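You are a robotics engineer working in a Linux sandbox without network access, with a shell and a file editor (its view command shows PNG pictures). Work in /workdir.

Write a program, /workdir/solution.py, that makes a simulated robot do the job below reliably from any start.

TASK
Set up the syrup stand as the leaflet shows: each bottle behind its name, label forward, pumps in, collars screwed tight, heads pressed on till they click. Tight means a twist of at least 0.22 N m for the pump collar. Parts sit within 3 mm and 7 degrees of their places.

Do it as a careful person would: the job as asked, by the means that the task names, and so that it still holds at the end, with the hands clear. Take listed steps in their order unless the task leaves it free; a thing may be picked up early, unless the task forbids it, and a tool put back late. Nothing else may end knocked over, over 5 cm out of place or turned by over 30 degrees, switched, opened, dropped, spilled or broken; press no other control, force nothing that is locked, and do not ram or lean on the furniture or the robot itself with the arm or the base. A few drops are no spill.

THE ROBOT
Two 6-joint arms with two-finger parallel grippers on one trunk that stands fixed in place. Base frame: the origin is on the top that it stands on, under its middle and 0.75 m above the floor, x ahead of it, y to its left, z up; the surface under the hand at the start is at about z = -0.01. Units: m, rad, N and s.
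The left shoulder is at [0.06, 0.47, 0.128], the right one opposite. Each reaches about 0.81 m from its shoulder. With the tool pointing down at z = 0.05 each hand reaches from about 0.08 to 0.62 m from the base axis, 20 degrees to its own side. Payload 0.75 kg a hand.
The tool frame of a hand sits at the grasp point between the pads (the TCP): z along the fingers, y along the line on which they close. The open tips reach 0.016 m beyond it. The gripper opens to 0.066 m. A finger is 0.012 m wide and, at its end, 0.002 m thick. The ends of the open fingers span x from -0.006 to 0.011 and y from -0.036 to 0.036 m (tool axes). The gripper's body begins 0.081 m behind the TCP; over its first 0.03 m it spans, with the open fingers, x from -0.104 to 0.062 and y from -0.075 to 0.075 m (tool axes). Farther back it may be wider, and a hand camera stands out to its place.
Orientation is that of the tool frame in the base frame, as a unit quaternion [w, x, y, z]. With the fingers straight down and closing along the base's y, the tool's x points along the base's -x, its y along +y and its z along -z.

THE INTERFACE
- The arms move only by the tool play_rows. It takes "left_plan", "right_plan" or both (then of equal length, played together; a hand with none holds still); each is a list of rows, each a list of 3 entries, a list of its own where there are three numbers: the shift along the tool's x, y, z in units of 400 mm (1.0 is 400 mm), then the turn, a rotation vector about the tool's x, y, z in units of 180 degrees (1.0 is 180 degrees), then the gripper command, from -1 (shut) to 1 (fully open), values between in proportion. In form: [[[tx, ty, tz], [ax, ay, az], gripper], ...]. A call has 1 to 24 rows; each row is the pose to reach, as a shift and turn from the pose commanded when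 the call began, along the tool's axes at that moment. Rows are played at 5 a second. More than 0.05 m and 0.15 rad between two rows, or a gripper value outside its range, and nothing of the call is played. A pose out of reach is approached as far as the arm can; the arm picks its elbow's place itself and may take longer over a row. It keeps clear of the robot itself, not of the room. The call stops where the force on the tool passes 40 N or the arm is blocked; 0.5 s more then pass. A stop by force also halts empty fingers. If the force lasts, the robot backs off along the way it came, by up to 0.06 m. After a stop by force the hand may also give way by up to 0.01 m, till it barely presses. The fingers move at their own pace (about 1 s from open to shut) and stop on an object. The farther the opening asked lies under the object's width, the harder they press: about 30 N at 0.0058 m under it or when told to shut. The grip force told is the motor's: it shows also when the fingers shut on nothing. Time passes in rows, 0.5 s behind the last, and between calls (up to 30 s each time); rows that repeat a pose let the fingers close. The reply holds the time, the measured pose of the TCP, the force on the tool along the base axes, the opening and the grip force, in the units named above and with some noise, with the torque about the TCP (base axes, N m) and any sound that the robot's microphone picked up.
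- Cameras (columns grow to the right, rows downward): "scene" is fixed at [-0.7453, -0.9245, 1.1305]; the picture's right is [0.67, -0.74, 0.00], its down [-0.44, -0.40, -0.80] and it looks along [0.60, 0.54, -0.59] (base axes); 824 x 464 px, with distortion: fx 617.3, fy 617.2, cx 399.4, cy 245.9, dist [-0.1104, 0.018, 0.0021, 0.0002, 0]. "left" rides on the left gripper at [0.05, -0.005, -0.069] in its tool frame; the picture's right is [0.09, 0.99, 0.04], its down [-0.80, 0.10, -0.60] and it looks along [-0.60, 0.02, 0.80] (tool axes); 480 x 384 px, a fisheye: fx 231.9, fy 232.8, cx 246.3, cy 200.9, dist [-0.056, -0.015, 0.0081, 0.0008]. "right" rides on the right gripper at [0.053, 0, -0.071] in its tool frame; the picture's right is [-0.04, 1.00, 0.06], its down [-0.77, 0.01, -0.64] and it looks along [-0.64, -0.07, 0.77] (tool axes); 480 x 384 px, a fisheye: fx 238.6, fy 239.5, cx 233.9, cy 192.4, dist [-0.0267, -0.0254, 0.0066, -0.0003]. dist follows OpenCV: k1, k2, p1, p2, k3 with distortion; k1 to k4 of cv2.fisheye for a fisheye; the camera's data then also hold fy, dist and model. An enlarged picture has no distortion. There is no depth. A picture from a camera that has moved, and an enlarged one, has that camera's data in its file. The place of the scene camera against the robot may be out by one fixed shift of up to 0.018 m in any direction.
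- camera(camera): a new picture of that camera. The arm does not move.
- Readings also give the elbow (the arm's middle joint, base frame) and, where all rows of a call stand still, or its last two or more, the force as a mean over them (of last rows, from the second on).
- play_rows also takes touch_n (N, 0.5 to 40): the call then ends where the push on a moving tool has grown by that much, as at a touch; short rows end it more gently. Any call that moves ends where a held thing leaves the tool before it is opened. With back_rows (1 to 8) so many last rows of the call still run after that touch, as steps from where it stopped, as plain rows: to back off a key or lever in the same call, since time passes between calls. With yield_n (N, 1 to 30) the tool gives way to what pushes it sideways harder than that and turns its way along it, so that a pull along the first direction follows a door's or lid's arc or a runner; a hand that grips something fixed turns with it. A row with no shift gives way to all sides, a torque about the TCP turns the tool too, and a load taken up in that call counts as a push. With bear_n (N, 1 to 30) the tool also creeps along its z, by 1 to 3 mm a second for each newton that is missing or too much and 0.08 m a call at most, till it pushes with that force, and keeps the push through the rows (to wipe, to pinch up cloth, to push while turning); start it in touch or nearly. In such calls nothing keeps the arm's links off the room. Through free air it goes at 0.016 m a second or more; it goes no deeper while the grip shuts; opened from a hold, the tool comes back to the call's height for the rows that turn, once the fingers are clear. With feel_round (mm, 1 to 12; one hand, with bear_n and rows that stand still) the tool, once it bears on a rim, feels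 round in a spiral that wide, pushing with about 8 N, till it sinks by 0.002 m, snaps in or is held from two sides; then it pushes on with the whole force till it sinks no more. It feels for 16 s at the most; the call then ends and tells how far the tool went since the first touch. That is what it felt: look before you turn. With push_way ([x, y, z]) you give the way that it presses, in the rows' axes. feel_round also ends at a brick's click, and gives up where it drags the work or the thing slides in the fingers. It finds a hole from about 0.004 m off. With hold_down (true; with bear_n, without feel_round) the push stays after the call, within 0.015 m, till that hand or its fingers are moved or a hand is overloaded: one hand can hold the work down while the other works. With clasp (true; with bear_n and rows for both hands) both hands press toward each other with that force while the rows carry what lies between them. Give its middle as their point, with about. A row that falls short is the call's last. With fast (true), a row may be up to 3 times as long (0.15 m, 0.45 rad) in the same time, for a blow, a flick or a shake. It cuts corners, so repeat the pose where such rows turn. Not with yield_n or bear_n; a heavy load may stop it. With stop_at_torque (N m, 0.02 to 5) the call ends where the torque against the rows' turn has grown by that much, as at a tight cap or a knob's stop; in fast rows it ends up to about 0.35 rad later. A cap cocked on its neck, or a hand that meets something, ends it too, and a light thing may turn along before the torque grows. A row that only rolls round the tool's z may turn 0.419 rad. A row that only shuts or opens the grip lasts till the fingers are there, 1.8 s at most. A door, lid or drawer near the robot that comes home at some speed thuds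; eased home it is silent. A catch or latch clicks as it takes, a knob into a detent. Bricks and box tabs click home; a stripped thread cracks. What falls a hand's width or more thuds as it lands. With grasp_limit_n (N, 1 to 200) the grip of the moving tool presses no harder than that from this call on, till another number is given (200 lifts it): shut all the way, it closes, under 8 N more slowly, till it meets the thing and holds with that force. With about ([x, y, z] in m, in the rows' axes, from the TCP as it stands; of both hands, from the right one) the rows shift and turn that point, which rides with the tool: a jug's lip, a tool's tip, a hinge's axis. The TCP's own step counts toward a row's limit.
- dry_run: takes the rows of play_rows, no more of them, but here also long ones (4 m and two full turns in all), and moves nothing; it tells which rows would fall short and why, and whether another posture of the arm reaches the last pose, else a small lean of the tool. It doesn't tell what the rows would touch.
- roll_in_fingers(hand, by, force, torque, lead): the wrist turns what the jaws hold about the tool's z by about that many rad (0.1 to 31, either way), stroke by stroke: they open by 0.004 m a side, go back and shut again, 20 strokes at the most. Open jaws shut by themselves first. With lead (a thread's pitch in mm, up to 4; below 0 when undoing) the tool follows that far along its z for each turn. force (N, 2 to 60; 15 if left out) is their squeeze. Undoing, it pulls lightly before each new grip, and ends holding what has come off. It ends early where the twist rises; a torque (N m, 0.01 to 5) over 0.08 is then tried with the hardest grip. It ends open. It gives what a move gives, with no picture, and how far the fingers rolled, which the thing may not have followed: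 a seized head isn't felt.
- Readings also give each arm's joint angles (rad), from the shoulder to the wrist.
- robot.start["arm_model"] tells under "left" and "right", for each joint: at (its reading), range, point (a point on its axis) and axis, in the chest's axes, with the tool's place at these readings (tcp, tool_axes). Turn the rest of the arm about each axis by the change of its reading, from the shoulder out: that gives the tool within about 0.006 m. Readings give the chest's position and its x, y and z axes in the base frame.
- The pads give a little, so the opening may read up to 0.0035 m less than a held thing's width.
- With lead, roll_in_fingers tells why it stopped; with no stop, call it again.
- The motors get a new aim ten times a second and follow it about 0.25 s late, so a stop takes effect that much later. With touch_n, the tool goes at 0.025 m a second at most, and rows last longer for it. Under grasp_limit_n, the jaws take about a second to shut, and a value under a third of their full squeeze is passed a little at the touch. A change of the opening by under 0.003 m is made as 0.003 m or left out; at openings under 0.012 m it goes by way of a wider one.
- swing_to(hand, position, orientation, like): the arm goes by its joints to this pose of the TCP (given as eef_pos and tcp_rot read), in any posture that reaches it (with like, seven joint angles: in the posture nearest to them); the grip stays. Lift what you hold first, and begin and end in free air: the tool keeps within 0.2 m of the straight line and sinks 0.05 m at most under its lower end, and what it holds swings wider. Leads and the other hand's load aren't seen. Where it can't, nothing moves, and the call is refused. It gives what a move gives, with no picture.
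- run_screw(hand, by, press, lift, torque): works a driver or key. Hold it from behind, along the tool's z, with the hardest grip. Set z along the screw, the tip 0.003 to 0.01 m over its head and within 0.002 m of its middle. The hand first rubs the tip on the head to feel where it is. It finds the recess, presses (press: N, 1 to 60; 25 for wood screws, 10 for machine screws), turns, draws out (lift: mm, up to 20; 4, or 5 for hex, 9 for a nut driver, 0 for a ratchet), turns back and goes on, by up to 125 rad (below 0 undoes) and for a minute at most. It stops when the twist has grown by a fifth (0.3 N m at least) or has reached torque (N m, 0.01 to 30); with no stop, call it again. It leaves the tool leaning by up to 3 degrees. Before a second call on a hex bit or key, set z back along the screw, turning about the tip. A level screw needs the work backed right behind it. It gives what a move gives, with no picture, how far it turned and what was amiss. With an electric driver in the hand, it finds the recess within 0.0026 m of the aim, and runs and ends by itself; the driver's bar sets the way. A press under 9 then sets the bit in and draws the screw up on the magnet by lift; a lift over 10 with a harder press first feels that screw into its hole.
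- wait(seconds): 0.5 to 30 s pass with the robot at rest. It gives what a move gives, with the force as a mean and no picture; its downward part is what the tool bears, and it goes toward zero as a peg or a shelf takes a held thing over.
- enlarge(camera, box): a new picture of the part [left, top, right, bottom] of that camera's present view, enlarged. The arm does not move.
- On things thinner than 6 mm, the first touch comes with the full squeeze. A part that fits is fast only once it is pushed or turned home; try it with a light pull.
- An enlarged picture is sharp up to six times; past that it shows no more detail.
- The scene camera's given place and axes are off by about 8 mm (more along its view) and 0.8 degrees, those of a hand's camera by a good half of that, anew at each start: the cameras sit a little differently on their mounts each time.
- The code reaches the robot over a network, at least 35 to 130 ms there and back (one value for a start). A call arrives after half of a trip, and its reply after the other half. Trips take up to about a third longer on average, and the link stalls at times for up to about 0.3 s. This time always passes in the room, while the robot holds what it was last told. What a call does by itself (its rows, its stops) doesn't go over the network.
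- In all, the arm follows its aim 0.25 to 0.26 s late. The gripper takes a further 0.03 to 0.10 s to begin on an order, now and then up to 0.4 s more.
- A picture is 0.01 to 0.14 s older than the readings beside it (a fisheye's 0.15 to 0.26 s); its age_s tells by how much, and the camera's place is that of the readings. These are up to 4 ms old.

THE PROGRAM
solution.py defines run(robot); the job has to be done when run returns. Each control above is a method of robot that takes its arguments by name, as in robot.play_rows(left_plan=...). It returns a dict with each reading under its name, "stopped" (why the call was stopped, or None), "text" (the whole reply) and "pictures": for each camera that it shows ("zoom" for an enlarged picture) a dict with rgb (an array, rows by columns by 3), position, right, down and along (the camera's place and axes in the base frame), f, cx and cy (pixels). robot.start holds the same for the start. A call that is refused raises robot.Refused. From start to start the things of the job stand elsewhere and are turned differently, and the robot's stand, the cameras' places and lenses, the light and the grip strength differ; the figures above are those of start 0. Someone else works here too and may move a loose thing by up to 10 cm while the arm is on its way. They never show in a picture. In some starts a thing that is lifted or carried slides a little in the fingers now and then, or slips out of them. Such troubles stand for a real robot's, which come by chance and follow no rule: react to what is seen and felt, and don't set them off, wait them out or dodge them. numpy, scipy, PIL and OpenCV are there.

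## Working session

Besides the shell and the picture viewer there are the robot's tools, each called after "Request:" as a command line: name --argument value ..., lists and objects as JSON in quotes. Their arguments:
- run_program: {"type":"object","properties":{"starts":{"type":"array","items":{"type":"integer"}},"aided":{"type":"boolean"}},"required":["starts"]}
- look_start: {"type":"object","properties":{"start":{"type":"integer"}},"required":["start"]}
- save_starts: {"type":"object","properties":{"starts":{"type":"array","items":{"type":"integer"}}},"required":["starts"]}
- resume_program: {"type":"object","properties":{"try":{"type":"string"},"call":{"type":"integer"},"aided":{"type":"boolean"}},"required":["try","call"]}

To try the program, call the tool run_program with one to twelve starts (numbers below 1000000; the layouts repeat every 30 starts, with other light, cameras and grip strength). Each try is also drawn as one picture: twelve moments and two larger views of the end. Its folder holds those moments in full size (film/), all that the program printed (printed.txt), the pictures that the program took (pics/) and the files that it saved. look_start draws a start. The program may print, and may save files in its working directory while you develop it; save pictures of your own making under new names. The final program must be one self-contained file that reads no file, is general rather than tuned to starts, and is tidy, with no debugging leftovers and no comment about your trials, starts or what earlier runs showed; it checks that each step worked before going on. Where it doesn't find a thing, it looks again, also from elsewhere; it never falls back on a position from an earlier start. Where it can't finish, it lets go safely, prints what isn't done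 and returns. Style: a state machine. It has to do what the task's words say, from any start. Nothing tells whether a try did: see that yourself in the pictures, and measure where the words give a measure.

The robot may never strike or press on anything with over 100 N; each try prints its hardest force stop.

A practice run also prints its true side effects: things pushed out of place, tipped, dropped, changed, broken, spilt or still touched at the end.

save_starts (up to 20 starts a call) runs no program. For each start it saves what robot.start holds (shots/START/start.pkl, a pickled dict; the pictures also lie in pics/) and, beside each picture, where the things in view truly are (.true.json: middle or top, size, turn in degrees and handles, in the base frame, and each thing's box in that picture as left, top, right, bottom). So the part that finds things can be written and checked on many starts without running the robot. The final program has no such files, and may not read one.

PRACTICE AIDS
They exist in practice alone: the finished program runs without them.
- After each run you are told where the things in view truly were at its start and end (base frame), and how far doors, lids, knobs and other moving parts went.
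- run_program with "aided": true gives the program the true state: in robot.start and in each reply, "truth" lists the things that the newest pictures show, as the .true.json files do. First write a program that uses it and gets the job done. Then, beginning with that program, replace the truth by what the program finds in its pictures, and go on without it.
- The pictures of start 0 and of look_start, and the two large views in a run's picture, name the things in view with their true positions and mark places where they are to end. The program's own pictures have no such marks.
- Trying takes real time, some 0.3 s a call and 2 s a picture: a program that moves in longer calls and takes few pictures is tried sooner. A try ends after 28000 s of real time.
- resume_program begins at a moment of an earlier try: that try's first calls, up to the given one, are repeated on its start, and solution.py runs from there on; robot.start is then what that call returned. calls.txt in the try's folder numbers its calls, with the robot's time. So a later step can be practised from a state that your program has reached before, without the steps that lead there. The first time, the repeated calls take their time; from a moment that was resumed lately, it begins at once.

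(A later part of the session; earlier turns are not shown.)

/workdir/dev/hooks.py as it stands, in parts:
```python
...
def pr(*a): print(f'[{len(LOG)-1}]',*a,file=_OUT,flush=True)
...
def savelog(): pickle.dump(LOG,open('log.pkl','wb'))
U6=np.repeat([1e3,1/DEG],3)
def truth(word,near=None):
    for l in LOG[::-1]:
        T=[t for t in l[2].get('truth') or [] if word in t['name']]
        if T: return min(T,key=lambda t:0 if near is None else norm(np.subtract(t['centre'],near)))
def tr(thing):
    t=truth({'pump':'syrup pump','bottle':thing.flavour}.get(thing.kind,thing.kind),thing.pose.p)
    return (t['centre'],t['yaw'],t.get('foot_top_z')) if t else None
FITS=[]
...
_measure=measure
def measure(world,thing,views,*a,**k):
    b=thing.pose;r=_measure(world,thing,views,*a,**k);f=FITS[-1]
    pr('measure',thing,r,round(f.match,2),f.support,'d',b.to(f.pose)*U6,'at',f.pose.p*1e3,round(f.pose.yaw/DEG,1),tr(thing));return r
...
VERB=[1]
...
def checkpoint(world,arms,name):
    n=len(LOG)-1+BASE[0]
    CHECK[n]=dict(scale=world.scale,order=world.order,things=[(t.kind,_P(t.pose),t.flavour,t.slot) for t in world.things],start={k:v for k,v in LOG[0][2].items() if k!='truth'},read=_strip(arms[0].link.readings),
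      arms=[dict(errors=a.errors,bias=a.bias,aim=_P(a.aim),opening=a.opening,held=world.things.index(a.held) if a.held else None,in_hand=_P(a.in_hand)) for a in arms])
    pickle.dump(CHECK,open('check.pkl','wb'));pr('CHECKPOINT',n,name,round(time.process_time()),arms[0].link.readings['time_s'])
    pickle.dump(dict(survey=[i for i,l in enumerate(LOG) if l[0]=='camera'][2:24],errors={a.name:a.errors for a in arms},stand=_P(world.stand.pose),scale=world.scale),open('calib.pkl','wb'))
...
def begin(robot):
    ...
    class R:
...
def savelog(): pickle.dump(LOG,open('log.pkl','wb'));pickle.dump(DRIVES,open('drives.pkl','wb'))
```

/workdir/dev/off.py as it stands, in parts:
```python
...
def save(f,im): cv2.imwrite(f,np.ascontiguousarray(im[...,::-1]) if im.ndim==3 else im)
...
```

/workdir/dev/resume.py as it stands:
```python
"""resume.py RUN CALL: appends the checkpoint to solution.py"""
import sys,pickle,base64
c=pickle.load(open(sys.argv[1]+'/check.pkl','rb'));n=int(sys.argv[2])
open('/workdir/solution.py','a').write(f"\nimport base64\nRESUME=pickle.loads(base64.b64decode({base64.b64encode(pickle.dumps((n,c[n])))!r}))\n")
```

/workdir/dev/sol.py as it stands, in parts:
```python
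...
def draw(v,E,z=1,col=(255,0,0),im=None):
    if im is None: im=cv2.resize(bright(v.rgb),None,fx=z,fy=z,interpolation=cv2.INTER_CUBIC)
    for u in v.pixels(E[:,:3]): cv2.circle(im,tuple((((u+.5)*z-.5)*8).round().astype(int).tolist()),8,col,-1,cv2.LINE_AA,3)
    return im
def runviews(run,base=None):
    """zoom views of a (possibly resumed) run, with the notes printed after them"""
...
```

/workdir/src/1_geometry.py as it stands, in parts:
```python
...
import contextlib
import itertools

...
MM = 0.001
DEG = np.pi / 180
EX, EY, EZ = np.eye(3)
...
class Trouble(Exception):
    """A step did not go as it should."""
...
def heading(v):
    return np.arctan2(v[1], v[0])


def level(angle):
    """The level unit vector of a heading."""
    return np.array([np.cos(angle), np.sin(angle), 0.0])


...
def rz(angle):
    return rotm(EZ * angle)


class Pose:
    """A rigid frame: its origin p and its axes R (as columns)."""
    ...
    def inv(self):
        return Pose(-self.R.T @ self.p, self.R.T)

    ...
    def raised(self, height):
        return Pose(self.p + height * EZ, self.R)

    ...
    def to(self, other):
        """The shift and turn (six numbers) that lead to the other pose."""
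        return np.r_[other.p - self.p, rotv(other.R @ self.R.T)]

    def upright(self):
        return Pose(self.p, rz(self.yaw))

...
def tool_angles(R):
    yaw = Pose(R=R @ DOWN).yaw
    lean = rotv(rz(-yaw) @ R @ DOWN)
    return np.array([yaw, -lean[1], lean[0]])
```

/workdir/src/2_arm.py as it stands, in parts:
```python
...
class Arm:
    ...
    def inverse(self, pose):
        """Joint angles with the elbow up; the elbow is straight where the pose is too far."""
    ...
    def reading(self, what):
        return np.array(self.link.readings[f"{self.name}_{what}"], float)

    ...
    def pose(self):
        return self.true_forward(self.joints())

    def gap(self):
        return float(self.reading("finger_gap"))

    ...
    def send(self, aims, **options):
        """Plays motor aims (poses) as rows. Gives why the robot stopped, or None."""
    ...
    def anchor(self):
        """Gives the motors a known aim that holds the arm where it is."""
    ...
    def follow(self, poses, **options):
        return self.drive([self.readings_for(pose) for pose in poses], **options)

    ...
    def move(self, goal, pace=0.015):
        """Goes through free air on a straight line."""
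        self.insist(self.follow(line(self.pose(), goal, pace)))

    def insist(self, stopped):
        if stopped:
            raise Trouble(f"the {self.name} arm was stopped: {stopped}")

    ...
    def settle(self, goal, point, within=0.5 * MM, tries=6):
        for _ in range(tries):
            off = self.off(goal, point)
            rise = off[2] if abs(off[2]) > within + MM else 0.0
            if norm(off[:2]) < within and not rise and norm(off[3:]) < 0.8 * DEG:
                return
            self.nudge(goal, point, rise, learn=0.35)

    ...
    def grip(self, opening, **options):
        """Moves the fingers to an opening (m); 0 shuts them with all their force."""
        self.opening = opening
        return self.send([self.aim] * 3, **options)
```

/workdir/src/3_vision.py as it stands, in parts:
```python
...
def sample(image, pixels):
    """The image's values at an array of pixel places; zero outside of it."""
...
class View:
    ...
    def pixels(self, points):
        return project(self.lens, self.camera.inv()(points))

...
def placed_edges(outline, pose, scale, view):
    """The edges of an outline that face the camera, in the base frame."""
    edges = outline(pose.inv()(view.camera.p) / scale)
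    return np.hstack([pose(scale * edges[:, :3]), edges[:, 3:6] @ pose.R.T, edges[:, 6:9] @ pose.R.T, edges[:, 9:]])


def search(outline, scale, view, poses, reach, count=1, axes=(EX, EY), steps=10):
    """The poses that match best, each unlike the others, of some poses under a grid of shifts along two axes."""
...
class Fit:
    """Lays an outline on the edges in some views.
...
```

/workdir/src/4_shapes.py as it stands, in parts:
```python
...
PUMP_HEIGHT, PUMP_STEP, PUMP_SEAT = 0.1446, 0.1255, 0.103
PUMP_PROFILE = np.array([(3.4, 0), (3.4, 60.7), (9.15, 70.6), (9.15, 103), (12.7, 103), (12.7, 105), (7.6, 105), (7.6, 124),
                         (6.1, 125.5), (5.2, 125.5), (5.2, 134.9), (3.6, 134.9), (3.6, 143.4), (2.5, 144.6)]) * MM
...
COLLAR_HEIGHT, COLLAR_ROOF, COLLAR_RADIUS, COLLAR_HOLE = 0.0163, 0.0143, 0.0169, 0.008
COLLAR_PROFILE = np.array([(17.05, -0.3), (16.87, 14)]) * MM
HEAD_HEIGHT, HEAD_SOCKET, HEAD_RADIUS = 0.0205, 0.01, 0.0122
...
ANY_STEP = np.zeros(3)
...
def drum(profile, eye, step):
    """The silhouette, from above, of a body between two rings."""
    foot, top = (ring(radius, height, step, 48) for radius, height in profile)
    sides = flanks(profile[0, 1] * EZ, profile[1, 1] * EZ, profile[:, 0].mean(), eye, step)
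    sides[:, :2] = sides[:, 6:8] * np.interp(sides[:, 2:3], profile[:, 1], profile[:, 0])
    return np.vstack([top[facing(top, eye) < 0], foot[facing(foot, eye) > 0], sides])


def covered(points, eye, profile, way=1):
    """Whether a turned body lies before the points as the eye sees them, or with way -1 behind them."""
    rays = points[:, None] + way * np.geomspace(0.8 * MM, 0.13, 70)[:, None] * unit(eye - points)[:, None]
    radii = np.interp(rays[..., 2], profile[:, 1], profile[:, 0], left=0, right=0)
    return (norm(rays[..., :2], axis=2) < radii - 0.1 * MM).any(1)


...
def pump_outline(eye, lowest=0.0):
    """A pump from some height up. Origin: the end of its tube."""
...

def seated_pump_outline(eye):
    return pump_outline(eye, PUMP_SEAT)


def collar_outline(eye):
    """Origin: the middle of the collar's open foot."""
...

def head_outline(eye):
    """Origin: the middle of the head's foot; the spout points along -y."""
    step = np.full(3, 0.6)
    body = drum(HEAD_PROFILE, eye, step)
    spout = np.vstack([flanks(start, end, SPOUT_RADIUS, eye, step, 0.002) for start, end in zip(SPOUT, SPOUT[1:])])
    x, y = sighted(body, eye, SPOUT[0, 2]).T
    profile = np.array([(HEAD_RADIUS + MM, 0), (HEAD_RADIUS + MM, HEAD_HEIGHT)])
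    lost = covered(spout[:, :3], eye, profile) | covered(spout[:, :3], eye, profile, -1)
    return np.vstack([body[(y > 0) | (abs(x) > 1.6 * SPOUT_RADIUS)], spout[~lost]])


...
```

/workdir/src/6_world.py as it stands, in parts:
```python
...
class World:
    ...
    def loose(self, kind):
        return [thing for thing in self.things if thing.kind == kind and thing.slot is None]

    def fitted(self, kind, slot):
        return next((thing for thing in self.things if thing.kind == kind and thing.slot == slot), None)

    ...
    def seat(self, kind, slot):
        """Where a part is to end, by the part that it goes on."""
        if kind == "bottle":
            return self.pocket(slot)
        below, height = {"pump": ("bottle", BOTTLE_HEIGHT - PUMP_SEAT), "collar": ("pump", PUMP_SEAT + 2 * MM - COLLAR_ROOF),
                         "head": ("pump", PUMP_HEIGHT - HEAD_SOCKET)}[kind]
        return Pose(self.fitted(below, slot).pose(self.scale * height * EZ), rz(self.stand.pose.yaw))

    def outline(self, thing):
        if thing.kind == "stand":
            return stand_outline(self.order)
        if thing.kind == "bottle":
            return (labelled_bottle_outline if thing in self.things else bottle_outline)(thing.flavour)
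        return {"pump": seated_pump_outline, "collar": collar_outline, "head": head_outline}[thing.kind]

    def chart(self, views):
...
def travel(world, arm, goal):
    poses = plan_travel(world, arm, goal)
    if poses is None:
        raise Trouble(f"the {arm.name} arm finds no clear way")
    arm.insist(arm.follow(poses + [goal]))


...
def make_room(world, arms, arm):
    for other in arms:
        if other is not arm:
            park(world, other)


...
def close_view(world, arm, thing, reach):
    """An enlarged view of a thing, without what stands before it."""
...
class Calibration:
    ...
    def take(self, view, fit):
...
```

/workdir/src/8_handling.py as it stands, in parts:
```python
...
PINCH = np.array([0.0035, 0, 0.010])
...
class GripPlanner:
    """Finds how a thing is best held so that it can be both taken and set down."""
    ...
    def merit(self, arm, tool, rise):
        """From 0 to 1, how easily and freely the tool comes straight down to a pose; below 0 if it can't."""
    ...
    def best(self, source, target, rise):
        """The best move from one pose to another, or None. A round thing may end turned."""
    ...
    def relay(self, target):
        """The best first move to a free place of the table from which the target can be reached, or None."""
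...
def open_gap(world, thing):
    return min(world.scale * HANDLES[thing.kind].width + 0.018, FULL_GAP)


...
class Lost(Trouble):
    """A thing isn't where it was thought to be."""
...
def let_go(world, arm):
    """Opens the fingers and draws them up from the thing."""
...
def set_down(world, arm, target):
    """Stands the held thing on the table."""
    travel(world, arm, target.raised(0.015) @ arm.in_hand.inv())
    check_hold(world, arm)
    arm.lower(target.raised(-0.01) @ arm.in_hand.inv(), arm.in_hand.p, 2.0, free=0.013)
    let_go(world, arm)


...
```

```bash
cd /workdir && ls runs/024_start0 && cat runs/024_start0/out.txt | ./sq 170 | tail -150 | head -120
```

```text
calib.pkl
calls.txt
check.pkl
drives.pkl
film
film.png
log.pkl
out.txt
pics
printed.txt
solution.py
[5] measure collar True .91 64 d [-1.04 -1.03 .69 -.13 -.3 .] at [237.81 13.12 -8.87] -.0 ([.236, .015, -.002], -126.0, [-.01, .006])
[10] gap .0322 29.7
[11] hold collar .91 48 d [.09 .23 .02 .08 -1.5 -.01] pinch [3.82 .24 9.98] ([.236, .015, -.002], -126.0, [-.01, .006])
[12] gap .0322 29.7
[13] hold collar .93 50 d [-.25 -.05 .34 .02 -1.13 -.] pinch [3.74 .19 10.3] ([.236, .014, .016], -126.0, [.008, .024])
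[16] measure pump True .34 49 d [1.08 2.05 -1.21 -1.34 -.08 -.] at [351.63 -117.24 13.32] -102.5 ([.349, -.118, .082], -98.0, [.012, .153])
[16] gap .0322 30.2
[17] hold collar .94 50 d [-.01 -.01 . -.04 -.03 .] pinch [3.73 .17 10.3] ([.35, -.132, .199], 147.0, [.189, .209])
[19] n -3.5 0 off [.7 . -1.1 .4 -.2 .1] z 176.1 F [5 6 1]
[20] n -6.0 .0 off [.6 .7 -28.1 .5 -.3 .] z 168.6 F [6 7 2]
[21] n -6.0 .0 off [.3 -.1 -21.5 .2 -.3 -.1] z 162.0 F [4 6 2]
[22] n -6.0 .0 off [.6 .2 -13.9 .2 -.3 -.2] z 154.4 F [4 5 3]
[23] n -6.0 .0 off [.3 -.1 -7.8 -. -.1 -.] z 148.3 F [1 2 2]
[24] n -6.0 .0 off [.2 .1 -2.1 -.2 . -.1] z 142.6 F [1 2 2]
[25] n -2.1 .0 off [.2 -.2 -.8 -.3 .1 -.1] z 141.3 F [0 2 3]
[26] n -4.0 .0 off [-.1 -.5 -7.6 -.4 .2 -.2] z 139.1 F [1 2 2]
[27] n -4.0 .0 off [.2 -.1 -4.9 -.4 .2 -.2] z 136.4 F [2 2 3]
[28] n -4.0 .0 off [.2 . -2.5 -.4 .2 -.3] z 134.0 F [1 1 2]
[29] n -2.5 .0 off [.4 .2 -2. -.4 .1 -.3] z 133.5 F [0 2 3]
[30] n -2.0 1.0 off [.4 .2 -1.7 -.4 .2 -.3] z 133.2 F [1 2 3]
[31] n -2.0 2.0 off [.2 -.1 -1. -.5 .2 -.3] z 132.5 F [1 0 3]
[32] n -2.0 .0 off [.4 .2 .1 -.3 .1 -.3] z 131.4 F [-2 -2 0]
[33] n -4.0 .0 off [.1 . -12.5 -.4 .2 -.3] z 129.1 F [0 2 2]
[34] n -4.0 .0 off [-.2 .1 -11.1 -.4 .2 -.3] z 127.7 F [1 2 2]
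[35] n -4.0 .0 off [. -. -9.5 -.5 .2 -.3] z 126.1 F [0 0 2]
[36] n -4.0 .0 off [-.2 .1 -8. -.4 .2 -.2] z 124.6 F [1 1 3]
[37] n -4.0 .0 off [-. -.7 -7.7 -.6 .3 -.4] z 124.3 F [0 2 5]
[38] n -4.0 2.0 off [.1 -1.1 -7.5 -.6 .4 -.5] z 124.1 F [1 3 11]
[39] n -4.0 4.0 off [.2 -1.1 -7.5 -.6 .3 -.5] z 124.1 F [-1 0 11]
[39] CHECKPOINT 357 collar on 2 543.3
[39] strokes 0 220 -110
[46] n -4.0 .0 off [.2 1.3 -17.8 . -.1 .2] z 136.7 F [1 2 3]
[47] n -4.0 .0 off [-. .8 -15.5 -.1 -. .2] z 134.5 F [1 0 3]
[48] n -4.0 .0 off [-.1 .8 -10.8 -.3 .1 -.] z 129.8 F [-1 -2 1]
[49] n -4.0 .0 off [.4 .1 -6.2 -.4 .4 -.1] z 125.2 F [-1 -1 0]
[50] n -4.0 .0 off [.1 -.2 -3.9 -.5 .4 .3] z 122.9 F [0 0 1]
[51] n -3.9 .0 off [.4 -.2 -.5 -.5 .4 -.] z 119.5 F [0 0 3]
[53] gap .0325 13.7 [-.05 .09 -.02] ([.349, -.117, .116], 146.0, [.108, .124])
[54] turn 120.0 off [.1 1.1 .5 -. .1 -.6] T [. -.17 .05] F [-3. -3. -1.] (117.0, [.108, .124])
[55] turn 90.0 off [.3 .8 .5 -.1 -. -.6] T [-.02 -.12 .03] F [-4. -5. .] (87.0, [.108, .123])
[56] turn 60.0 off [.6 .5 .4 . -.1 -.6] T [.15 . .02] F [-4. -6. -.] (57.0, [.107, .123])
[57] turn 30.0 off [.8 .1 .4 . -.1 -.4] T [.1 .01 .07] F [-1. -1. -1.] (27.0, [.107, .123])
[58] turn .0 off [-.1 -.9 .4 .1 .1 -.6] T [.13 -.05 .06] F [5. 5. 2.] (-3.0, [.107, .123])
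[59] turn -30.0 off [.1 -1. .3 -.1 -.1 -.4] T [.16 -.06 .] F [4. 5. 3.] (-34.0, [.107, .123])
[63] n .0 0 off [-.3 .1 1.5 .1 .2 -.1] z 116.0 F [2 3 0]
[65] gap .0325 14.5 [-.19 .01 .01] ([.35, -.117, .115], -34.0, [.107, .123])
[66] turn 120.0 off [.1 .3 1.6 -. -. -.4] T [.22 -.15 .04] F [-3. -4. -.] (-63.0, [.107, .122])
[67] turn 90.0 off [. .2 1.5 .2 -.1 -.6] T [.15 -.09 .04] F [-4. -5. .] (-93.0, [.106, .122])
[68] turn 60.0 off [.2 .3 .7 -. -.2 -.4] T [-.11 -.05 .03] F [-2. -3. -.] (-124.0, [.107, .123])
[69] turn 30.0 off [.3 -.1 .5 -.1 -.2 -.6] T [. .03 .08] F [4. 4. 1.] (-153.0, [.107, .122])
[70] turn .0 off [.6 -.6 1.2 . -.1 -.3] T [.05 .14 .03] F [7. 6. 2.] (176.0, [.106, .122])
[71] turn -30.0 off [-.3 -.7 1.2 -.1 -.2 .] T [.08 .12 .] F [6. 7. 1.] (146.0, [.105, .121])
[76] gap .0325 13.3 [-.12 .02 .02] ([.349, -.117, .113], 146.0, [.105, .121])
[77] turn 120.0 off [.6 .2 .4 -.1 .1 -.7] T [.15 -.04 .05] F [-4. -6. -1.] (117.0, [.105, .121])
[78] turn 90.0 off [.5 .7 .6 -.3 -.1 -.6] T [. -.16 .06] F [-4. -6. 1.] (86.0, [.105, .121])
[79] turn 60.0 off [.2 .2 .4 . -.2 -.6] T [.16 -.08 .04] F [-3. -4. .] (57.0, [.105, .121])
[80] turn 30.0 off [-. -.2 .6 -.1 -.1 -.4] T [.03 .17 .04] F [6. 6. 4.] (26.0, [.104, .12])
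[81] turn .0 off [-. .1 .6 -.2 . -.4] T [.02 .14 .06] F [5. 6. 3.] (-4.0, [.104, .12])
[82] turn -30.0 off [-.4 . .5 -. -.2 -.2] T [.04 .12 .03] F [5. 5. 3.] (-34.0, [.104, .12])
[86] n .0 0 off [.2 -.7 1.2 -.1 . -.2] z 113.3 F [2 2 1]
[87] n .0 0 off [.2 -.7 1.2 -.1 . -.2] z 113.3 F [1 1 0]
[88] n .0 0 off [1.1 1.1 1.1 .4 -.2 .] z 113.4 F [-2 -2 -2]
[89] n .0 0 off [.2 .6 1.3 .1 -.2 .] z 113.2 F [-1 1 -1]
[90] n .0 0 off [-.4 -.2 1.2 -.1 . .] z 113.3 F [1 1 0]
[92] gap .0325 13.6 [. -.1 .03] ([.349, -.117, .112], -34.0, [.104, .12])
[93] turn 120.0 off [.1 .5 1.3 -.1 -.1 -.] T [.18 -.11 .05] F [-5. -4. -.] (-63.0, [.104, .119])
[94] turn 90.0 off [.3 .9 .9 .2 -.1 -.2] T [.2 -.12 .05] F [-4. -4. -1.] (-93.0, [.104, .119])
[95] turn 60.0 off [.2 .5 1.1 -.1 -.1 .2] T [-.05 .11 .05] F [-2. -3. 1.] (-124.0, [.103, .119])
[96] turn 30.0 off [.5 .2 1. .1 -.1 -.2] T [-.04 .15 .01] F [2. 2. 1.] (-153.0, [.103, .119])
[97] turn .0 off [.2 -.4 .9 -. -. .1] T [.03 .16 .02] F [5. 6. 1.] (176.0, [.103, .119])
[98] turn -30.0 off [-. -.7 .9 -.1 -.1 .2] T [.05 .07 .05] F [5. 7. 2.] (146.0, [.103, .119])
[102] n .0 0 off [.7 . .5 . -.2 .2] z 112.5 F [0 0 -1]
[103] n .0 0 off [-.8 -.6 .5 -.2 .2 .2] z 112.5 F [3 4 1]
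[104] n .0 0 off [.3 -. .2 . -.2 .1] z 112.7 F [-1 -1 -1]
[106] gap .0325 12.8 [-.09 -.02 -.02] ([.349, -.118, .11], 146.0, [.103, .118])
[107] turn 120.0 off [.2 .2 .2 .1 -.1 .1] T [-.06 .14 .04] F [. -1. -.] (116.0, [.102, .118])
[108] turn 90.0 off [.2 .4 .2 . -. -.5] T [. -.03 .04] F [-4. -4. 1.] (87.0, [.102, .118])
[109] turn 60.0 off [.5 .3 .1 -.1 -.1 -.3] T [.11 -.02 .04] F [-4. -5. .] (57.0, [.102, .118])
[110] turn 30.0 off [.4 -. .2 -. -.1 -.2] T [.05 .11 .02] F [2. 3. 2.] (27.0, [.102, .118])
[111] turn .0 off [.1 .4 .4 -.1 . -.2] T [-.06 .18 .07] F [6. 6. 3.] (-3.0, [.101, .117])
[112] turn -30.0 off [-.3 .3 .7 -.1 .1 -1.3] T [-.08 -.04 .19] F [6. 7. 2.] (-13.0, [.101, .117])
[116] n .0 0 off [.4 .7 .5 .1 -.2 .2] z 111.0 F [0 -1 -1]
[117] n .0 0 off [-.9 -.1 .4 -.1 .2 .1] z 111.1 F [-1 0 -2]
[118] n .0 0 off [-.6 -.3 .4 -.2 .1 .2] z 111.1 F [1 2 0]
[119] n .0 0 off [.5 1. .4 .2 -.2 .] z 111.1 F [-2 -2 -1]
[120] n .0 0 off [-.6 -.1 .5 -.1 .1 -.] z 110.9 F [0 -1 -1]
[121] n .0 0 off [-.7 -.2 .5 -.1 .1 -.] z 111.0 F [3 3 0]
[123] gap .0316 13.2 [-.02 -.09 .03] ([.349, -.117, .109], -13.0, [.101, .117])
[124] turn 120.0 off [2.9 -2.5 -.4 . .2 -1.4] T [.07 .01 .19] F [-2. -3. -1.] (-16.0, [.101, .118])
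[125] turn 90.0 off [2.4 -3.9 -1.8 -.4 .2 -1.8] T [.18 -.19 .19] F [-3. -2. -.] (-15.0, [.101, .119])
[126] TEXT play_rows stopped in row 4 (right hand): the held thing left the tool; the commanded pose is now the measured one ['stopped in row 4 (right hand): the held thi
[127] turn 60.0 off [-6.6 -3.8 -3.1 -1.4 1.4 -1.] T [.05 -.15 .02] F [1. . -1.] (-13.0, [.101, .122])
[128] turn 30.0 off [-7.5 -1.4 -3.9 -1.1 1.2 .3] T [.05 .01 .05] F [8. 6. 5.] (-13.0, [.101, .123])
[129] turn .0 off [-9.2 .7 -4.4 -.8 1.1 .6] T [-.16 .05 -.01] F [10. 10. 4.] (-13.0, [.101, .124])
[130] turn -30.0 off [-6. 1.2 -3.9 -.5 .7 .5] T [-.11 .13 .02] F [7. 6. 5.] (-13.0, [.1, .125])
[134] n .0 0 off [16.8 -16.7 -1. -1. -.3 -2.5] z 111.0 F [1 16 -1]
[135] n .0 0 off [16.3 -15.3 -1.2 -.8 -.4 -2.5] z 111.2 F [0 15 -2]
[136] n .0 0 off [16.1 -14.1 -2. -.5 -.4 -2.4] z 111.9 F [-2 14 -3]
[137] n -2.0 0 off [15.6 -13.2 -2. -.3 -.4 -2.3] z 111.9 F [1 16 7]
[138] n -2.0 0 off [14.9 -12.5 -2.1 -.2 -.3 -2.] z 112.1 F [2 16 8]
[139] n -2.1 0 off [14.1 -12.2 -2.2 -.1 -.1 -1.9] z 112.1 F [0 15 10]
[141] gap .0 22.1 [-.06 .05 .01] ([.351, -.15, .114], -16.0, [.101, .127])
[142] turn 120.0 off [-1. 5.2 1.3 1.1 -.1 -.3] T [.01 -.08 .] F [-5. -2. 1.] (-16.0, [.101, .127])
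[143] turn 90.0 off [-2.7 7.6 1.1 1.2 -. .] T [-.03 -.04 .03] F [-3. -3. .] (-16.0, [.102, .126])
[144] turn 60.0 off [-4.1 7.9 1.1 1. .1 .2] T [-.09 . .02] F [-2. -2. 1.] (-16.0, [.102, .126])
[145] turn 30.0 off [-5.5 7.8 1.4 .9 . .1] T [-.17 .03 .06] F [3. 4. 3.] (-16.0, [.102, .125])
[146] turn .0 off [-10.4 11.1 1.8 .9 .3 .8] T [.05 .02 .01] F [8. 8. 2.] (-16.0, [.102, .124])
[147] turn -30.0 off [-6.5 11.1 3. 1.3 .1 .8] T [-.08 .13 .02] F [7. 7. 3.] (-16.0, [.102, .126])
[151] n -2.0 0 off [4.7 -1.1 -2. .3 .2 -.7] z 110.5 F [-2 5 13]
[152] n -2.0 0 off [3.4 -.9 -2. .1 .3 -.7] z 110.5 F [-2 4 13]
[153] n -2.0 0 off [2.9 -1. -1.9 . .4 -.7] z 110.4 F [0 5 15]
[154] n -1.9 0 off [.5 -1. -2.2 -.4 .7 -.2] z 110.7 F [1 6 15]
[155] n -2.2 0 off [.2 -1.4 -2.2 -.5 .7 -.2] z 110.7 F [-1 4 14]
[156] n -2.2 0 off [-.2 -1.5 -2.2 -.6 .8 -.2] z 110.6 F [0 5 15]
[158] gap .0 6.5 [.08 -.08 .01] ([.351, -.157, .114], -19.0, [.101, .128])
[159] turn 120.0 off [-3.6 6.8 6.6 .9 -.3 .1] T [-.03 .02 .04] F [-3. -2. 1.] (-19.0, [.101, .128])
[160] turn 90.0 off [-1.7 5.9 7. 1. -.5 .1] T [.05 -.1 .04] F [-6. -4. .] (-19.0, [.101, .123])
[161] turn 60.0 off [-2.6 7. 6.1 1. -.5 .2] T [. -.02 .] F [-4. -4. -1.] (-19.0, [.101, .12])
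[162] turn 30.0 off [-5.2 7. 5.8 .7 -.1 .5] T [.08 .02 .01] F [2. 2. -.] (-19.0, [.101, .12])
[163] turn .0 off [-6.7 8.1 6.5 .7 -.1 .4] T [-.18 .1 .02] F [7. 6. 4.] (-20.0, [.101, .121])
```

```bash
cd /workdir && python3 -c "
import pickle
L=pickle.load(open('runs/024_start0/log.pkl','rb'))
for l in L[::-1]:
    if l[2].get('truth'):
        for t in l[2]['truth']:
            if 'collar' in t['name'] or 'pump' in t['name'] or 'mint' in t['name']: print(t)
        break
print(L[100][2]['text'])
print(L[100][2].keys())
"; cat runs/024_start0/printed.txt | tail -5; tail -3 runs/024_start0/calls.txt
```

```text
{'name': 'syrup pump', 'centre': [0.333, -0.319, 0.071], 'size': [0.025, 0.025, 0.14], 'yaw': -48.0, 'tilt': 0, 'foot_top_z': [0.001, 0.142]}
{'name': 'syrup pump', 'centre': [0.361, -0.076, 0.082], 'size': [0.025, 0.025, 0.14], 'yaw': -155.0, 'tilt': 0, 'foot_top_z': [0.012, 0.153]}
{'name': 'mint syrup bottle', 'centre': [0.334, -0.156, 0.062], 'size': [0.048, 0.048, 0.113], 'yaw': -112.0, 'tilt': 14, 'foot_top_z': [0.0, 0.125]}
{'name': 'syrup pump', 'centre': [0.335, -0.163, 0.088], 'size': [0.025, 0.025, 0.14], 'yaw': -105.0, 'tilt': 14, 'foot_top_z': [0.016, 0.16]}
{'name': 'pump collar', 'centre': [0.313, 0.175, -0.002], 'size': [0.033, 0.033, 0.016], 'yaw': -119.0, 'tilt': 0, 'foot_top_z': [-0.01, 0.006]}
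{'name': 'pump head', 'centre': [0.271, -0.2, 0.0], 'size': [0.024, 0.052, 0.02], 'yaw': 152.0, 'tilt': 0, 'foot_top_z': [-0.01, 0.01]}
{'name': 'pump collar', 'centre': [0.248, 0.109, -0.002], 'size': [0.033, 0.033, 0.016], 'yaw': -18.0, 'tilt': 0, 'foot_top_z': [-0.01, 0.006]}
{'name': 'pump head', 'centre': [0.188, -0.111, 0.0], 'size': [0.024, 0.052, 0.02], 'yaw': -100.0, 'tilt': 0, 'foot_top_z': [-0.01, 0.01]}
{'name': 'pump collar', 'centre': [0.335, -0.169, 0.114], 'size': [0.033, 0.033, 0.016], 'yaw': -18.0, 'tilt': 14, 'foot_top_z': [0.101, 0.127]}
{'name': 'pump head', 'centre': [0.152, -0.163, 0.0], 'size': [0.024, 0.052, 0.02], 'yaw': -98.0, 'tilt': 0, 'foot_top_z': [-0.01, 0.01]}
{'name': 'pump holder', 'centre': [0.374, -0.348, 0.046], 'size': [0.17, 0.066, 0.111], 'yaw': -35.0, 'tilt': 0, 'foot_top_z': [-0.01, 0.101]}
time_s: 653.1
left_eef_pos: [0.2466, 0.4291, 0.261]
left_tcp_rot: [-0.013, 0.108, 0.994, -0.009]
left_contact_force: [0.4, -0.8, -0.5]
left_ft_torque: [-0.05, 0.1, -0.03]
left_finger_gap: 0.0657
left_grasp_force: 0.0
left_joint angles: [0.194, -0.532, 0.0, 1.957, 0.021, 1.742, -0.021]
left_elbow: [-0.039, 0.489, 0.4169]
right_eef_pos: [0.3485, -0.1169, 0.1217]
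right_tcp_rot: [0.006, 0.709, -0.705, -0.021]
right_contact_force: [3.6, 4.2, 0.5]
right_ft_torque: [-0.03, -0.08, 0.0]
right_finger_gap: 0.0465
right_grasp_force: 0.0
right_joint angles: [0.867, 0.374, 0.0, 1.414, 0.044, 1.365, -0.719]
right_elbow: [0.1671, -0.344, 0.3861]
right joints allow a turn about the tool's z of: [3.665, -2.269]
chest position: [0.0002, 0.0, 0.128]
chest axes: [[1.0, 0.0, 0.0], [0.0, 1.0, 0.0], [0.0, 0.0, 1.0]]
dict_keys(['stopped', 'text', 'time_s', 'left_eef_pos', 'left_tcp_rot', 'left_contact_force', 'left_ft_torque', 'left_finger_gap', 'left_grasp_force', 'left_joint angles', 'left_elbow', 'right_eef_pos', 'right_tcp_rot', 'right_contact_force', 'right_ft_torque', 'right_finger_gap', 'right_grasp_force', 'right_joint angles', 'right_elbow', "right joints allow a turn about the tool's z of", 'chest position', 'chest axes', 'truth', 'pictures'])
518 808.7 s enlarge
519 810.5 s play_rows
520 810.6 s enlarge
```

```bash
cd /workdir && python3 - <<'E'
import re
p='src/4_shapes.py';s=open(p).read()
s=s.replace('''def head_outline(eye):''','''def collared_pump_outline(lift):
    """A pump with its collar, which stands so much higher than when it is tight."""
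    foot = COLLAR_SEAT + lift
    profile = COLLAR_PROFILE + [0, foot]

    def outline(eye):
        collar = drum(profile, eye, ANY_STEP)
        return np.vstack([collar[~covered(collar[:, :3], eye, PUMP_PROFILE[6:])], pump_outline(eye, foot + COLLAR_HEIGHT)])
    return outline


def head_outline(eye):''')
s=s.replace('''COLLAR_PROFILE = np''','''COLLAR_SEAT, THREAD_LENGTH, THREAD_LEAD = PUMP_SEAT + 2 * MM - COLLAR_ROOF, 0.0075, 0.0031
COLLAR_PROFILE = np''')
open(p,'w').write(s)
E
cat > tmp/c1.py <<'E'
import sys;sys.path.insert(0,'/workdir/dev')
from sol import *
V,c=runviews('runs/024_start0')
k=c['scale'];pump=[Pose(*t[1]) for t in c['things'] if t[0]=='pump' and t[3]==2][0]
ims=[]
for n in (52,64,75,91,105,122):
    v=V[n];R=[]
    for lift in np.arange(-2,11,1)*MM:
        o=collared_pump_outline(lift)
        f=max((Fit(o,k,[v],g,[.01,.01,3*MM,.3*DEG,.3*DEG,1e-4],1.5*MM) for g in search(o,k,v,[pump.upright()],.006,2,steps=10)),key=lambda f:f.match)
        R.append((f.match,lift,f))
    m,lift,f=max(R,key=lambda r:r[0])
    print(n,np.array([r[0] for r in R]),lift,f.support,f.pose.p*1e3)
    ims.append(draw(v,placed_edges(collared_pump_outline(lift),f.pose,k,v)))
save(np.vstack([np.hstack(ims[:3]),np.hstack(ims[3:])]),'tmp/a.png') if 0 else cv2.imwrite('tmp/a.png',np.vstack([np.hstack(ims[:3]),np.hstack(ims[3:])])[...,::-1])
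E
python3 tmp/c1.py
```

```text
52 [0.64 0.69 0.73 0.7  0.71 0.69 0.69 0.64 0.66 0.69 0.72 0.67 0.59] 0.0 108 [ 350.29 -118.54   14.04]
64 [0.68 0.72 0.73 0.69 0.67 0.72 0.67 0.66 0.66 0.67 0.65 0.61 0.66] 0.0 110 [ 351.74 -120.79   14.11]
75 [0.66 0.71 0.66 0.7  0.68 0.66 0.64 0.72 0.71 0.64 0.59 0.61 0.62] 0.005 106 [ 351.56 -118.32   14.17]
91 [0.67 0.69 0.72 0.69 0.69 0.67 0.67 0.69 0.64 0.69 0.68 0.65 0.71] 0.0 108 [ 351.57 -119.91   13.9 ]
105 [0.66 0.68 0.67 0.74 0.76 0.77 0.68 0.65 0.65 0.66 0.67 0.66 0.67] 0.003 112 [ 352.21 -119.1    14.04]
122 [0.65 0.67 0.69 0.73 0.73 0.64 0.62 0.64 0.68 0.67 0.61 0.63 0.64] 0.001 108 [ 351.36 -119.     13.93]
```

View /workdir/tmp/a.png

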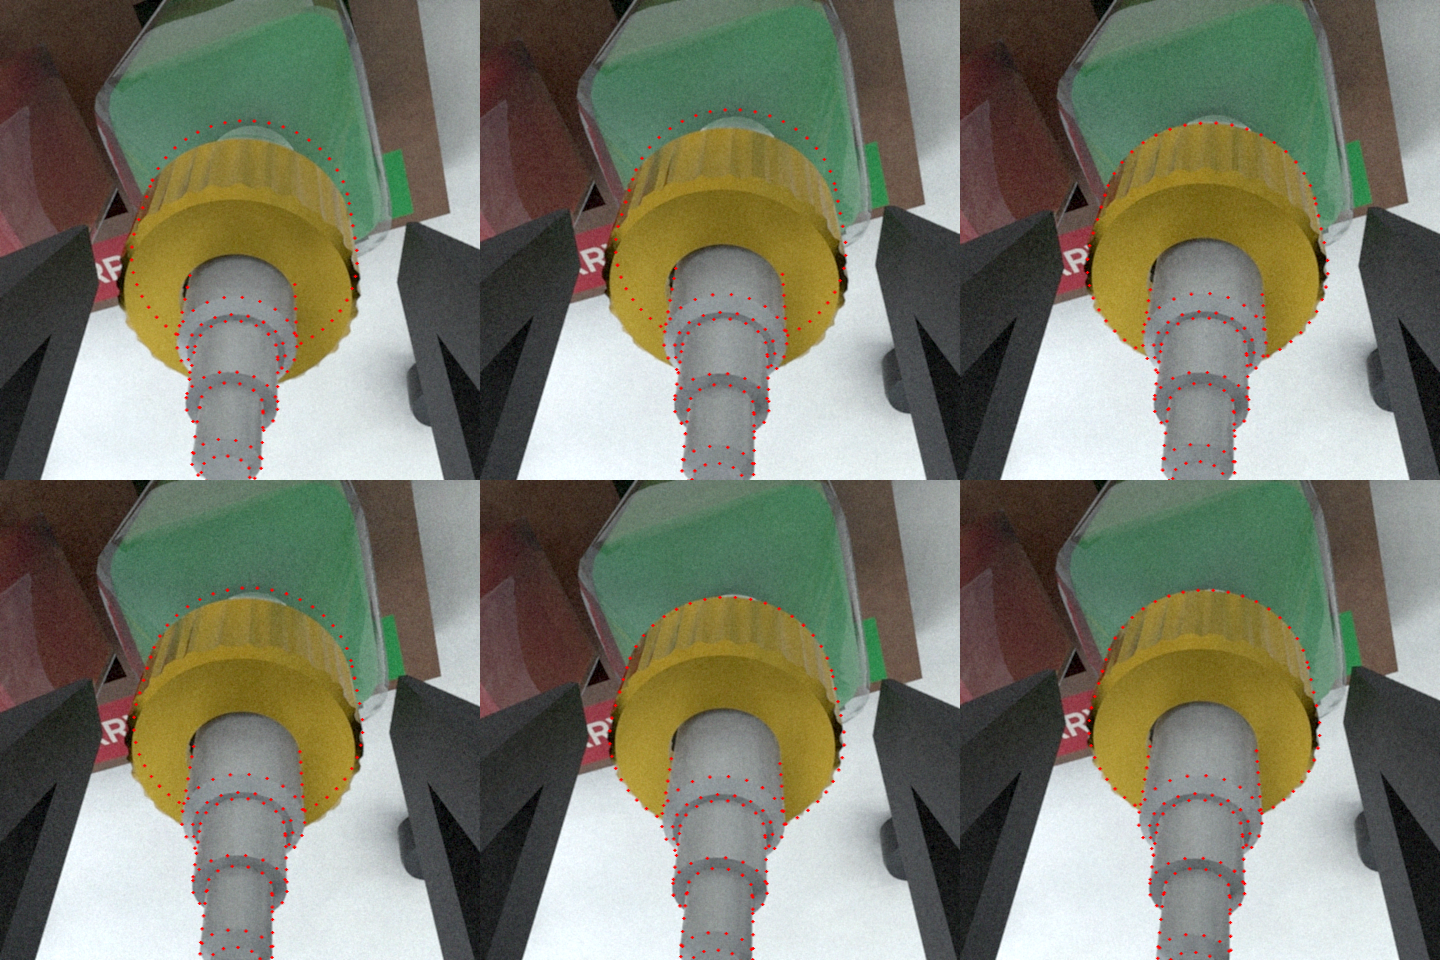

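```bash
cd /workdir && python3 - <<'E'
p='src/4_shapes.py';s=open(p).read()
a=s.index('def collared_pump_outline');b=s.index('def head_outline')
s=s[:a]+'''def fitted_collar_outline(eye):
    edges = drum(COLLAR_PROFILE, eye, ANY_STEP)
    return edges[~covered(edges[:, :3] + COLLAR_SEAT * EZ, eye, PUMP_PROFILE[6:] + [MM, 0])]


'''+s[b:]
s=s.replace('''def seated_pump_outline(eye):
    return pump_outline(eye, PUMP_SEAT)


''','')
open(p,'w').write(s)
p='src/6_world.py';s=open(p).read()
s=s.replace('''        return {"pump": seated_pump_outline, "collar": collar_outline, "head": head_outline}[thing.kind]
''','''        if thing.kind == "pump":
            collared = thing.slot is not None and self.fitted("collar", thing.slot)
            return functools.partial(pump_outline, lowest=COLLAR_SEAT + COLLAR_HEIGHT + THREAD_LENGTH if collared else PUMP_SEAT)
        return {"collar": collar_outline if thing.slot is None else fitted_collar_outline, "head": head_outline}[thing.kind]
''')
s=s.replace('("pump", PUMP_SEAT + 2 * MM - COLLAR_ROOF)','("pump", COLLAR_SEAT)')
open(p,'w').write(s)
p='src/1_geometry.py';s=open(p).read()
s=s.replace('import itertools','import functools\nimport itertools')
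open(p,'w').write(s)
p='dev/hooks.py';s=open(p).read()
s=s.replace("r=_measure(world,thing,views,*a,**k);f=FITS[-1]","n=len(FITS);r=_measure(world,thing,views,*a,**k);f=max(FITS[n:],key=lambda f:f.match)")
open(p,'w').write(s)
E
cat > src/91_screwing.py <<'E'


# ------------------------------------------------------------------ screwing

STROKE_STEP = 7.5
# Twists as the wrist reads them, with its own friction: the collar has met its seat, is tight, is turned no farther.
SEATED_TWIST, TIGHT_TWIST, FULL_TWIST = 0.12, 0.29, 0.35


def gauge_collar(world, arm, slot):
    """Measures a collar on its pump. Gives how much higher it stands than when it is tight."""
    pump, collar, scale = world.fitted("pump", slot), world.fitted("collar", slot), world.scale
    view = close_view(world, arm, pump, 0.012)
    if not measure(world, pump, view, 0.008, tilt=DEG):
        raise Lost(pump, "is not where it was")
    heights = np.arange(PUMP_SEAT, PUMP_STEP, 0.25 * MM)
    near_side = COLLAR_HOLE * level(heading(pump.pose.inv()(view.camera.p))) + heights[:, None] * EZ
    _, green, blue = np.log(sample(view.rgb, view.pixels(pump.pose(scale * near_side))) + 8).T
    fading = -gaussian_filter1d(green - blue, 3, order=1)
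    if fading.max() < 0.04:
        raise Lost(collar, "is not on the pump")
    foot = heights[fading.argmax()] - COLLAR_HEIGHT
    collar.pose = Fit(fitted_collar_outline, scale, [view], Pose(pump.pose(scale * foot * EZ)),
                      [MM, MM, 0.1 * MM, 1e-4, 1e-4, 1e-4], 1.5 * MM).pose
    return scale * (foot - COLLAR_SEAT)


def plan_stroke(world, arms, collar):
    """An arm, and its holds along the longest turn that it can give a collar, with the tool as upright as may be."""
    planner, strokes = GripPlanner(world, arms, collar, collar.slot), []
    for pitch, arm in itertools.product((0, 8, 16, 24, 32, -8), arms):
        holds, last = [], np.zeros(6)
        for azimuth in np.arange(360, -360, -STROKE_STEP):
            hold = planner.hold(azimuth, pitch)
            tool = Pose(collar.pose.p) @ hold
            q = arm.inverse(tool)
            holds = (holds if abs(q - last).max() < 0.5 else []) + [hold] if planner.merit(arm, tool, 0.02) > 0.1 else []
            strokes.append((min(len(holds), 40) - abs(pitch) / 2, arm, holds))
            last = q
    _, arm, holds = max(strokes, key=lambda stroke: stroke[0])
    if len(holds) < 6:
        raise Trouble("no arm can turn the collar")
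    return arm, holds


def twist(arm):
    return arm.reading("ft_torque")[2]


def turn_collar(world, arm, collar, holds):
    """One stroke with the collar in the fingers. Gives the twist that it ended with."""
    turns = STROKE_STEP / 360 * np.arange(len(holds))
    poses = [Pose(collar.pose.p - world.scale * THREAD_LEAD * turn * EZ) @ hold for turn, hold in zip(turns, holds)]
    stopped = arm.follow(poses[1:-2], push=2.0, learn=0, stop_at_torque=SEATED_TWIST)
    if stopped and "torque" not in stopped and "twist" not in stopped:
        arm.insist(stopped)
    return stopped
E
cat > dev/exp11.py <<'E'

def screw(world,arms,slot):
    collar=world.fitted('collar',slot)
    arm,holds=plan_stroke(world,arms,collar);pr('STROKE',arm.name,len(holds),tool_angles(holds[0].R)/DEG)
    make_room(world,arms,arm);arm.opening=open_gap(world,collar)
    travel(world,arm,(Pose(collar.pose.p)@holds[0]).raised(.02))
    for stroke in range(12):
        pr('LIFT',gauge_collar(world,arm,slot),collar.pose.p*1e3,tr(collar))
        tool=Pose(collar.pose.p)@holds[0]
        arm.move(tool,.008);arm.settle(tool,PINCH,.7*MM,3)
        arm.grip(0);pr('gap',arm.gap(),arm.reading('grasp_force'),arm.reading('ft_torque'))
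        s=turn_collar(world,arm,collar,holds)
        pr('turned',s,twist(arm),(arm.pose()(PINCH)-collar.pose.p)*1e3,tool_angles(arm.pose().R)/DEG,tr(collar))
        if s or twist(arm)>.15:
            axis=Pose(collar.pose.p);hold=axis.inv()@arm.pose()
            for a in np.arange(1,13)*1.5*DEG:
                arm.follow([axis@Pose(R=rz(-a))@hold],push=1,learn=0)
                pr(' t',round(a/DEG,1),twist(arm),arm.gap(),(arm.pose()(PINCH)-collar.pose.p)*1e3,round(tool_angles(arm.pose().R)[0]/DEG,1),tr(collar)[1],truth('mint syrup')['yaw'],truth('stand')['yaw'])
            for i in range(4): arm.send([arm.aim]*2);pr('  rest',twist(arm))
            arm.grip(open_gap(world,collar));pr('open',twist(arm),tr(collar),truth('mint syrup')['yaw'])
            break
        arm.grip(open_gap(world,collar))
        arm.follow([Pose(collar.pose.p)@h for h in holds[-3::-1]+holds[:1]])
    arm.move(arm.pose().raised(.02),.008)
    pr('LIFT',gauge_collar(world,arm,slot),collar.pose.p*1e3,tr(collar),truth('mint syrup')['yaw'])

def do(world,arms,kind,slot):
    while not world.fitted(kind,slot):
        T=[t for t in world.loose(kind) if t.flavour in (None,world.order[slot])];seat=world.seat(kind,slot)
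        G=[GripPlanner(world,arms,t,slot) for t in T]
        M=[m for m in (g.best(g.thing.pose,seat,g.handle.rise_to) for g in G) if m];direct=bool(M)
        m=max(M,key=lambda m:m.merit) if M else G[0].relay(seat);b=m.thing
        pr('MOVE',b,slot,direct,round(m.merit,2),m.arm.name,tool_angles((b.pose@m.hold).R)/DEG,tool_angles((m.target@m.hold).R)[0]/DEG)
        v=VERB[0];VERB[0]=0;make_room(world,arms,m.arm);take(world,m);VERB[0]=v
        if direct:
            globals()['fit_'+kind](world,m.arm,slot,m.target);b.slot=slot
            let_go(world,m.arm)
            if kind=='collar': checkpoint(world,arms,'collar on');screw(world,arms,slot)
        else: set_down(world,m.arm,m.target)
        measure(world,b,close_view(world,m.arm,b,.008),.006);pr('rel',seat.to(b.pose)*U6)
        checkpoint(world,arms,kind)

def run(robot):
    link,arms,world=begin(robot)
    try:
        for a in arms: a.anchor()
        VERB[0]=0
        let_go(world,arms[1]);screw(world,arms,2);checkpoint(world,arms,'tight')
        VERB[0]=1
        do(world,arms,'head',2)
    except Trouble as e: pr('TROUBLE',e);print(e)
    finally: savelog()
E
./mk dev/hooks.py dev/exp11.py && python3 dev/resume.py runs/024_start0 357
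```

```text
1802 solution.py
```

Request:
resume_program --try "024_start0" --call 357 --aided true

```text
start 0: the program ran to its end; ended at 680 s after 65 calls; force stops 0; side effects: none; picture: runs/025_start0/film.png
truly, at the start (base frame, m): vanilla syrup bottle middle [0.169, 0.133, 0.046], turned -138.0 degrees; syrup pump middle [0.334, -0.319, 0.071], turned -47.0 degrees; cherry syrup bottle middle [0.423, 0.297, 0.046], turned 12.0 degrees; syrup pump middle [0.376, -0.348, 0.071], turned 18.0 degrees; mint syrup bottle middle [0.455, 0.148, 0.046], turned -90.0 degrees; syrup pump middle [0.417, -0.377, 0.071], turned -29.0 degrees; pump collar middle [0.313, 0.175, -0.002], turned -119.0 degrees; pump head middle [0.271, -0.2, 0.0], turned 152.0 degrees; pump collar middle [0.248, 0.109, -0.002], turned -18.0 degrees; pump head middle [0.188, -0.111, 0.0], turned -100.0 degrees; pump collar middle [0.236, 0.015, -0.002], turned -126.0 degrees; pump head middle [0.152, -0.163, 0.0], turned -98.0 degrees; pump holder middle [0.376, -0.348, 0.046], turned -35.0 degrees; syrup stand middle [0.357, -0.042, 0.005], turned -102.0 degrees; syrup stand leaflet middle [0.562, -0.066, 0.123], turned -100.0 degrees; wooden hopper lid middle [0.377, 0.405, 0.0], turned -111.0 degrees
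truly, at the end (base frame, m): vanilla syrup bottle middle [0.382, 0.031, 0.056], turned -102.0 degrees; syrup pump middle [0.333, -0.319, 0.071], turned -48.0 degrees; cherry syrup bottle middle [0.366, -0.044, 0.056], turned -102.0 degrees; syrup pump middle [0.367, -0.043, 0.082], turned -142.0 degrees; mint syrup bottle middle [0.349, -0.118, 0.056], turned -106.0 degrees; syrup pump middle [0.349, -0.118, 0.082], turned -101.0 degrees; pump collar middle [0.313, 0.175, -0.002], turned -119.0 degrees; pump head middle [0.271, -0.2, 0.0], turned 152.0 degrees; pump collar middle [0.248, 0.109, -0.002], turned -18.0 degrees; pump head middle [0.188, -0.111, 0.0], turned -100.0 degrees; pump collar middle [0.349, -0.118, 0.109], turned -32.0 degrees; pump head middle [0.09, -0.117, 0.0], turned -98.0 degrees; syrup stand middle [0.357, -0.042, 0.005], turned -102.0 degrees; copper grounds spout middle [0.296, 0.534, 0.009], turned -136.0 degrees; pump holder middle [0.374, -0.348, 0.046], turned -35.0 degrees; timer knob middle [0.34, 0.481, -0.001], turned -116.0 degrees
the head is not where it was
```

```bash
cd /workdir && cat runs/025_start0/out.txt | ./sq 260
```

```text
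[4] STROKE right 40 [-142.5 -. .]
[9] measure pump True .9 93 d [-1.17 .33 -.52 -.24 .68 -.] at [350.71 -119.34 13.98] -102.5 ([.349, -.116, .082], -97.0, [.012, .153])
[9] LIFT .007777384571909942 [351.09 -118.5 109.91] ([.349, -.116, .116], 147.0, [.108, .124])
[12] gap .0319 30.4 [.01 .05 -.02]
[14] turned None .05 [.83 -.04 7.89] [-59.52 -.18 .1] ([.35, -.118, .114], -132.0, [.106, .122])
[18] measure pump True .92 97 d [.51 .09 -.32 .42 -.25 .] at [351.22 -119.25 13.67] -102.5 ([.349, -.117, .082], -100.0, [.012, .153])
[18] LIFT .0055899951610602705 [351.32 -119.16 107.54] ([.349, -.117, .114], -132.0, [.106, .122])
[20] gap .0316 29.8 [.03 .09 -.01]
[22] turned None .04 [.14 .26 7.12] [-59.78 .04 .01] ([.35, -.117, .112], -48.0, [.104, .12])
[26] measure pump True .83 89 d [.51 -.18 .09 .05 -.13 .] at [351.73 -119.44 13.76] -102.5 ([.349, -.118, .082], -101.0, [.012, .153])
[26] LIFT .0034026057502105998 [351.65 -119.46 105.46] ([.349, -.118, .112], -48.0, [.104, .12])
[28] gap .0319 30.1 [-.17 -.01 .]
[30] turned None .03 [.28 1.16 6.01] [-59.64 .07 -.05] ([.35, -.117, .11], 36.0, [.102, .118])
[34] measure pump True .83 88 d [.44 -1.19 -.3 -.1 -.07 -.] at [352.16 -120.63 13.46] -102.5 ([.349, -.118, .082], -100.0, [.012, .153])
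[34] LIFT .0009721730714887428 [351.86 -120.07 102.69] ([.349, -.118, .11], 36.0, [.102, .118])
[39] gap .0322 29.6 [.15 -.03 -.02]
[40] TEXT play_rows stopped in row 11 (right hand): the torque grew by the amount asked; the commanded pose is now the measured one ['stopped in row 11 (right hand): the torque grew by the amount asked; the commanded pose is now the measured one']
[41] turned stopped in row 11 (right hand): the torque grew by the amount asked; the commanded pose is now the measured one -.03 [-1.94 .62 7.89] [152.2 -.14 .42] ([.349, -.118, .109], -27.0, [.101, .118])
[42] t 1.5 .02 .0322 [-1.92 .6 7.93] 150.8 -28.0 -103.0 -102.0
[43] t 3.0 .06 .0322 [-2.2 .68 7.89] 149.9 -29.0 -103.0 -102.0
[44] t 4.5 .11 .0322 [-2.25 1.09 7.82] 148.5 -31.0 -105.0 -102.0
[45] t 6.0 .24 .0322 [-2.36 1.2 7.84] 147.8 -31.0 -106.0 -102.0
[46] t 7.5 .29 .0322 [-2.35 1.37 7.89] 146.9 -32.0 -106.0 -102.0
[47] t 9.0 .25 .0322 [-2.57 1.39 7.88] 145.3 -32.0 -106.0 -102.0
[48] t 10.5 .27 .0319 [-2.72 1.45 7.88] 143.5 -32.0 -106.0 -102.0
[49] t 12.0 .2 .0319 [-2.81 1.62 7.9] 142.1 -32.0 -106.0 -102.0
[50] t 13.5 .15 .0319 [-2.36 1.87 7.79] 139.9 -32.0 -106.0 -102.0
[51] t 15.0 .17 .0316 [-2.49 2.11 7.72] 138.6 -32.0 -106.0 -102.0
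[52] t 16.5 .1 .0313 [-2.72 2.24 7.79] 136.5 -32.0 -106.0 -102.0
[53] t 18.0 .16 .0313 [-2.07 2.46 7.87] 135.6 -32.0 -106.0 -102.0
[54] rest .16
[55] rest .16
[56] rest .16
[57] rest .15
[58] open -.03 ([.349, -.118, .109], -32.0, [.101, .117]) -106.0
[60] measure pump True .83 86 d [-1.03 .78 1.38 .35 .09 .] at [351.14 -119.85 14.84] -102.5 ([.349, -.118, .082], -101.0, [.012, .153])
[60] LIFT .0014582596072331142 [351.01 -119.78 104.49] ([.349, -.118, .109], -32.0, [.101, .117]) -106.0
[60] CHECKPOINT 417 tight 2 666.5
[60] MOVE head 2 True 1.02 right [-38. 9.84 -.1] -42.11952716792802
[65] measure head False .0 0 d [12. . . -.03 -.19 -8.] at [179.49 -166.34 -11.22] -106.0 ([.188, -.111, .0], -100.0, [-.01, .01])
[65] TROUBLE the head is not where it was
```

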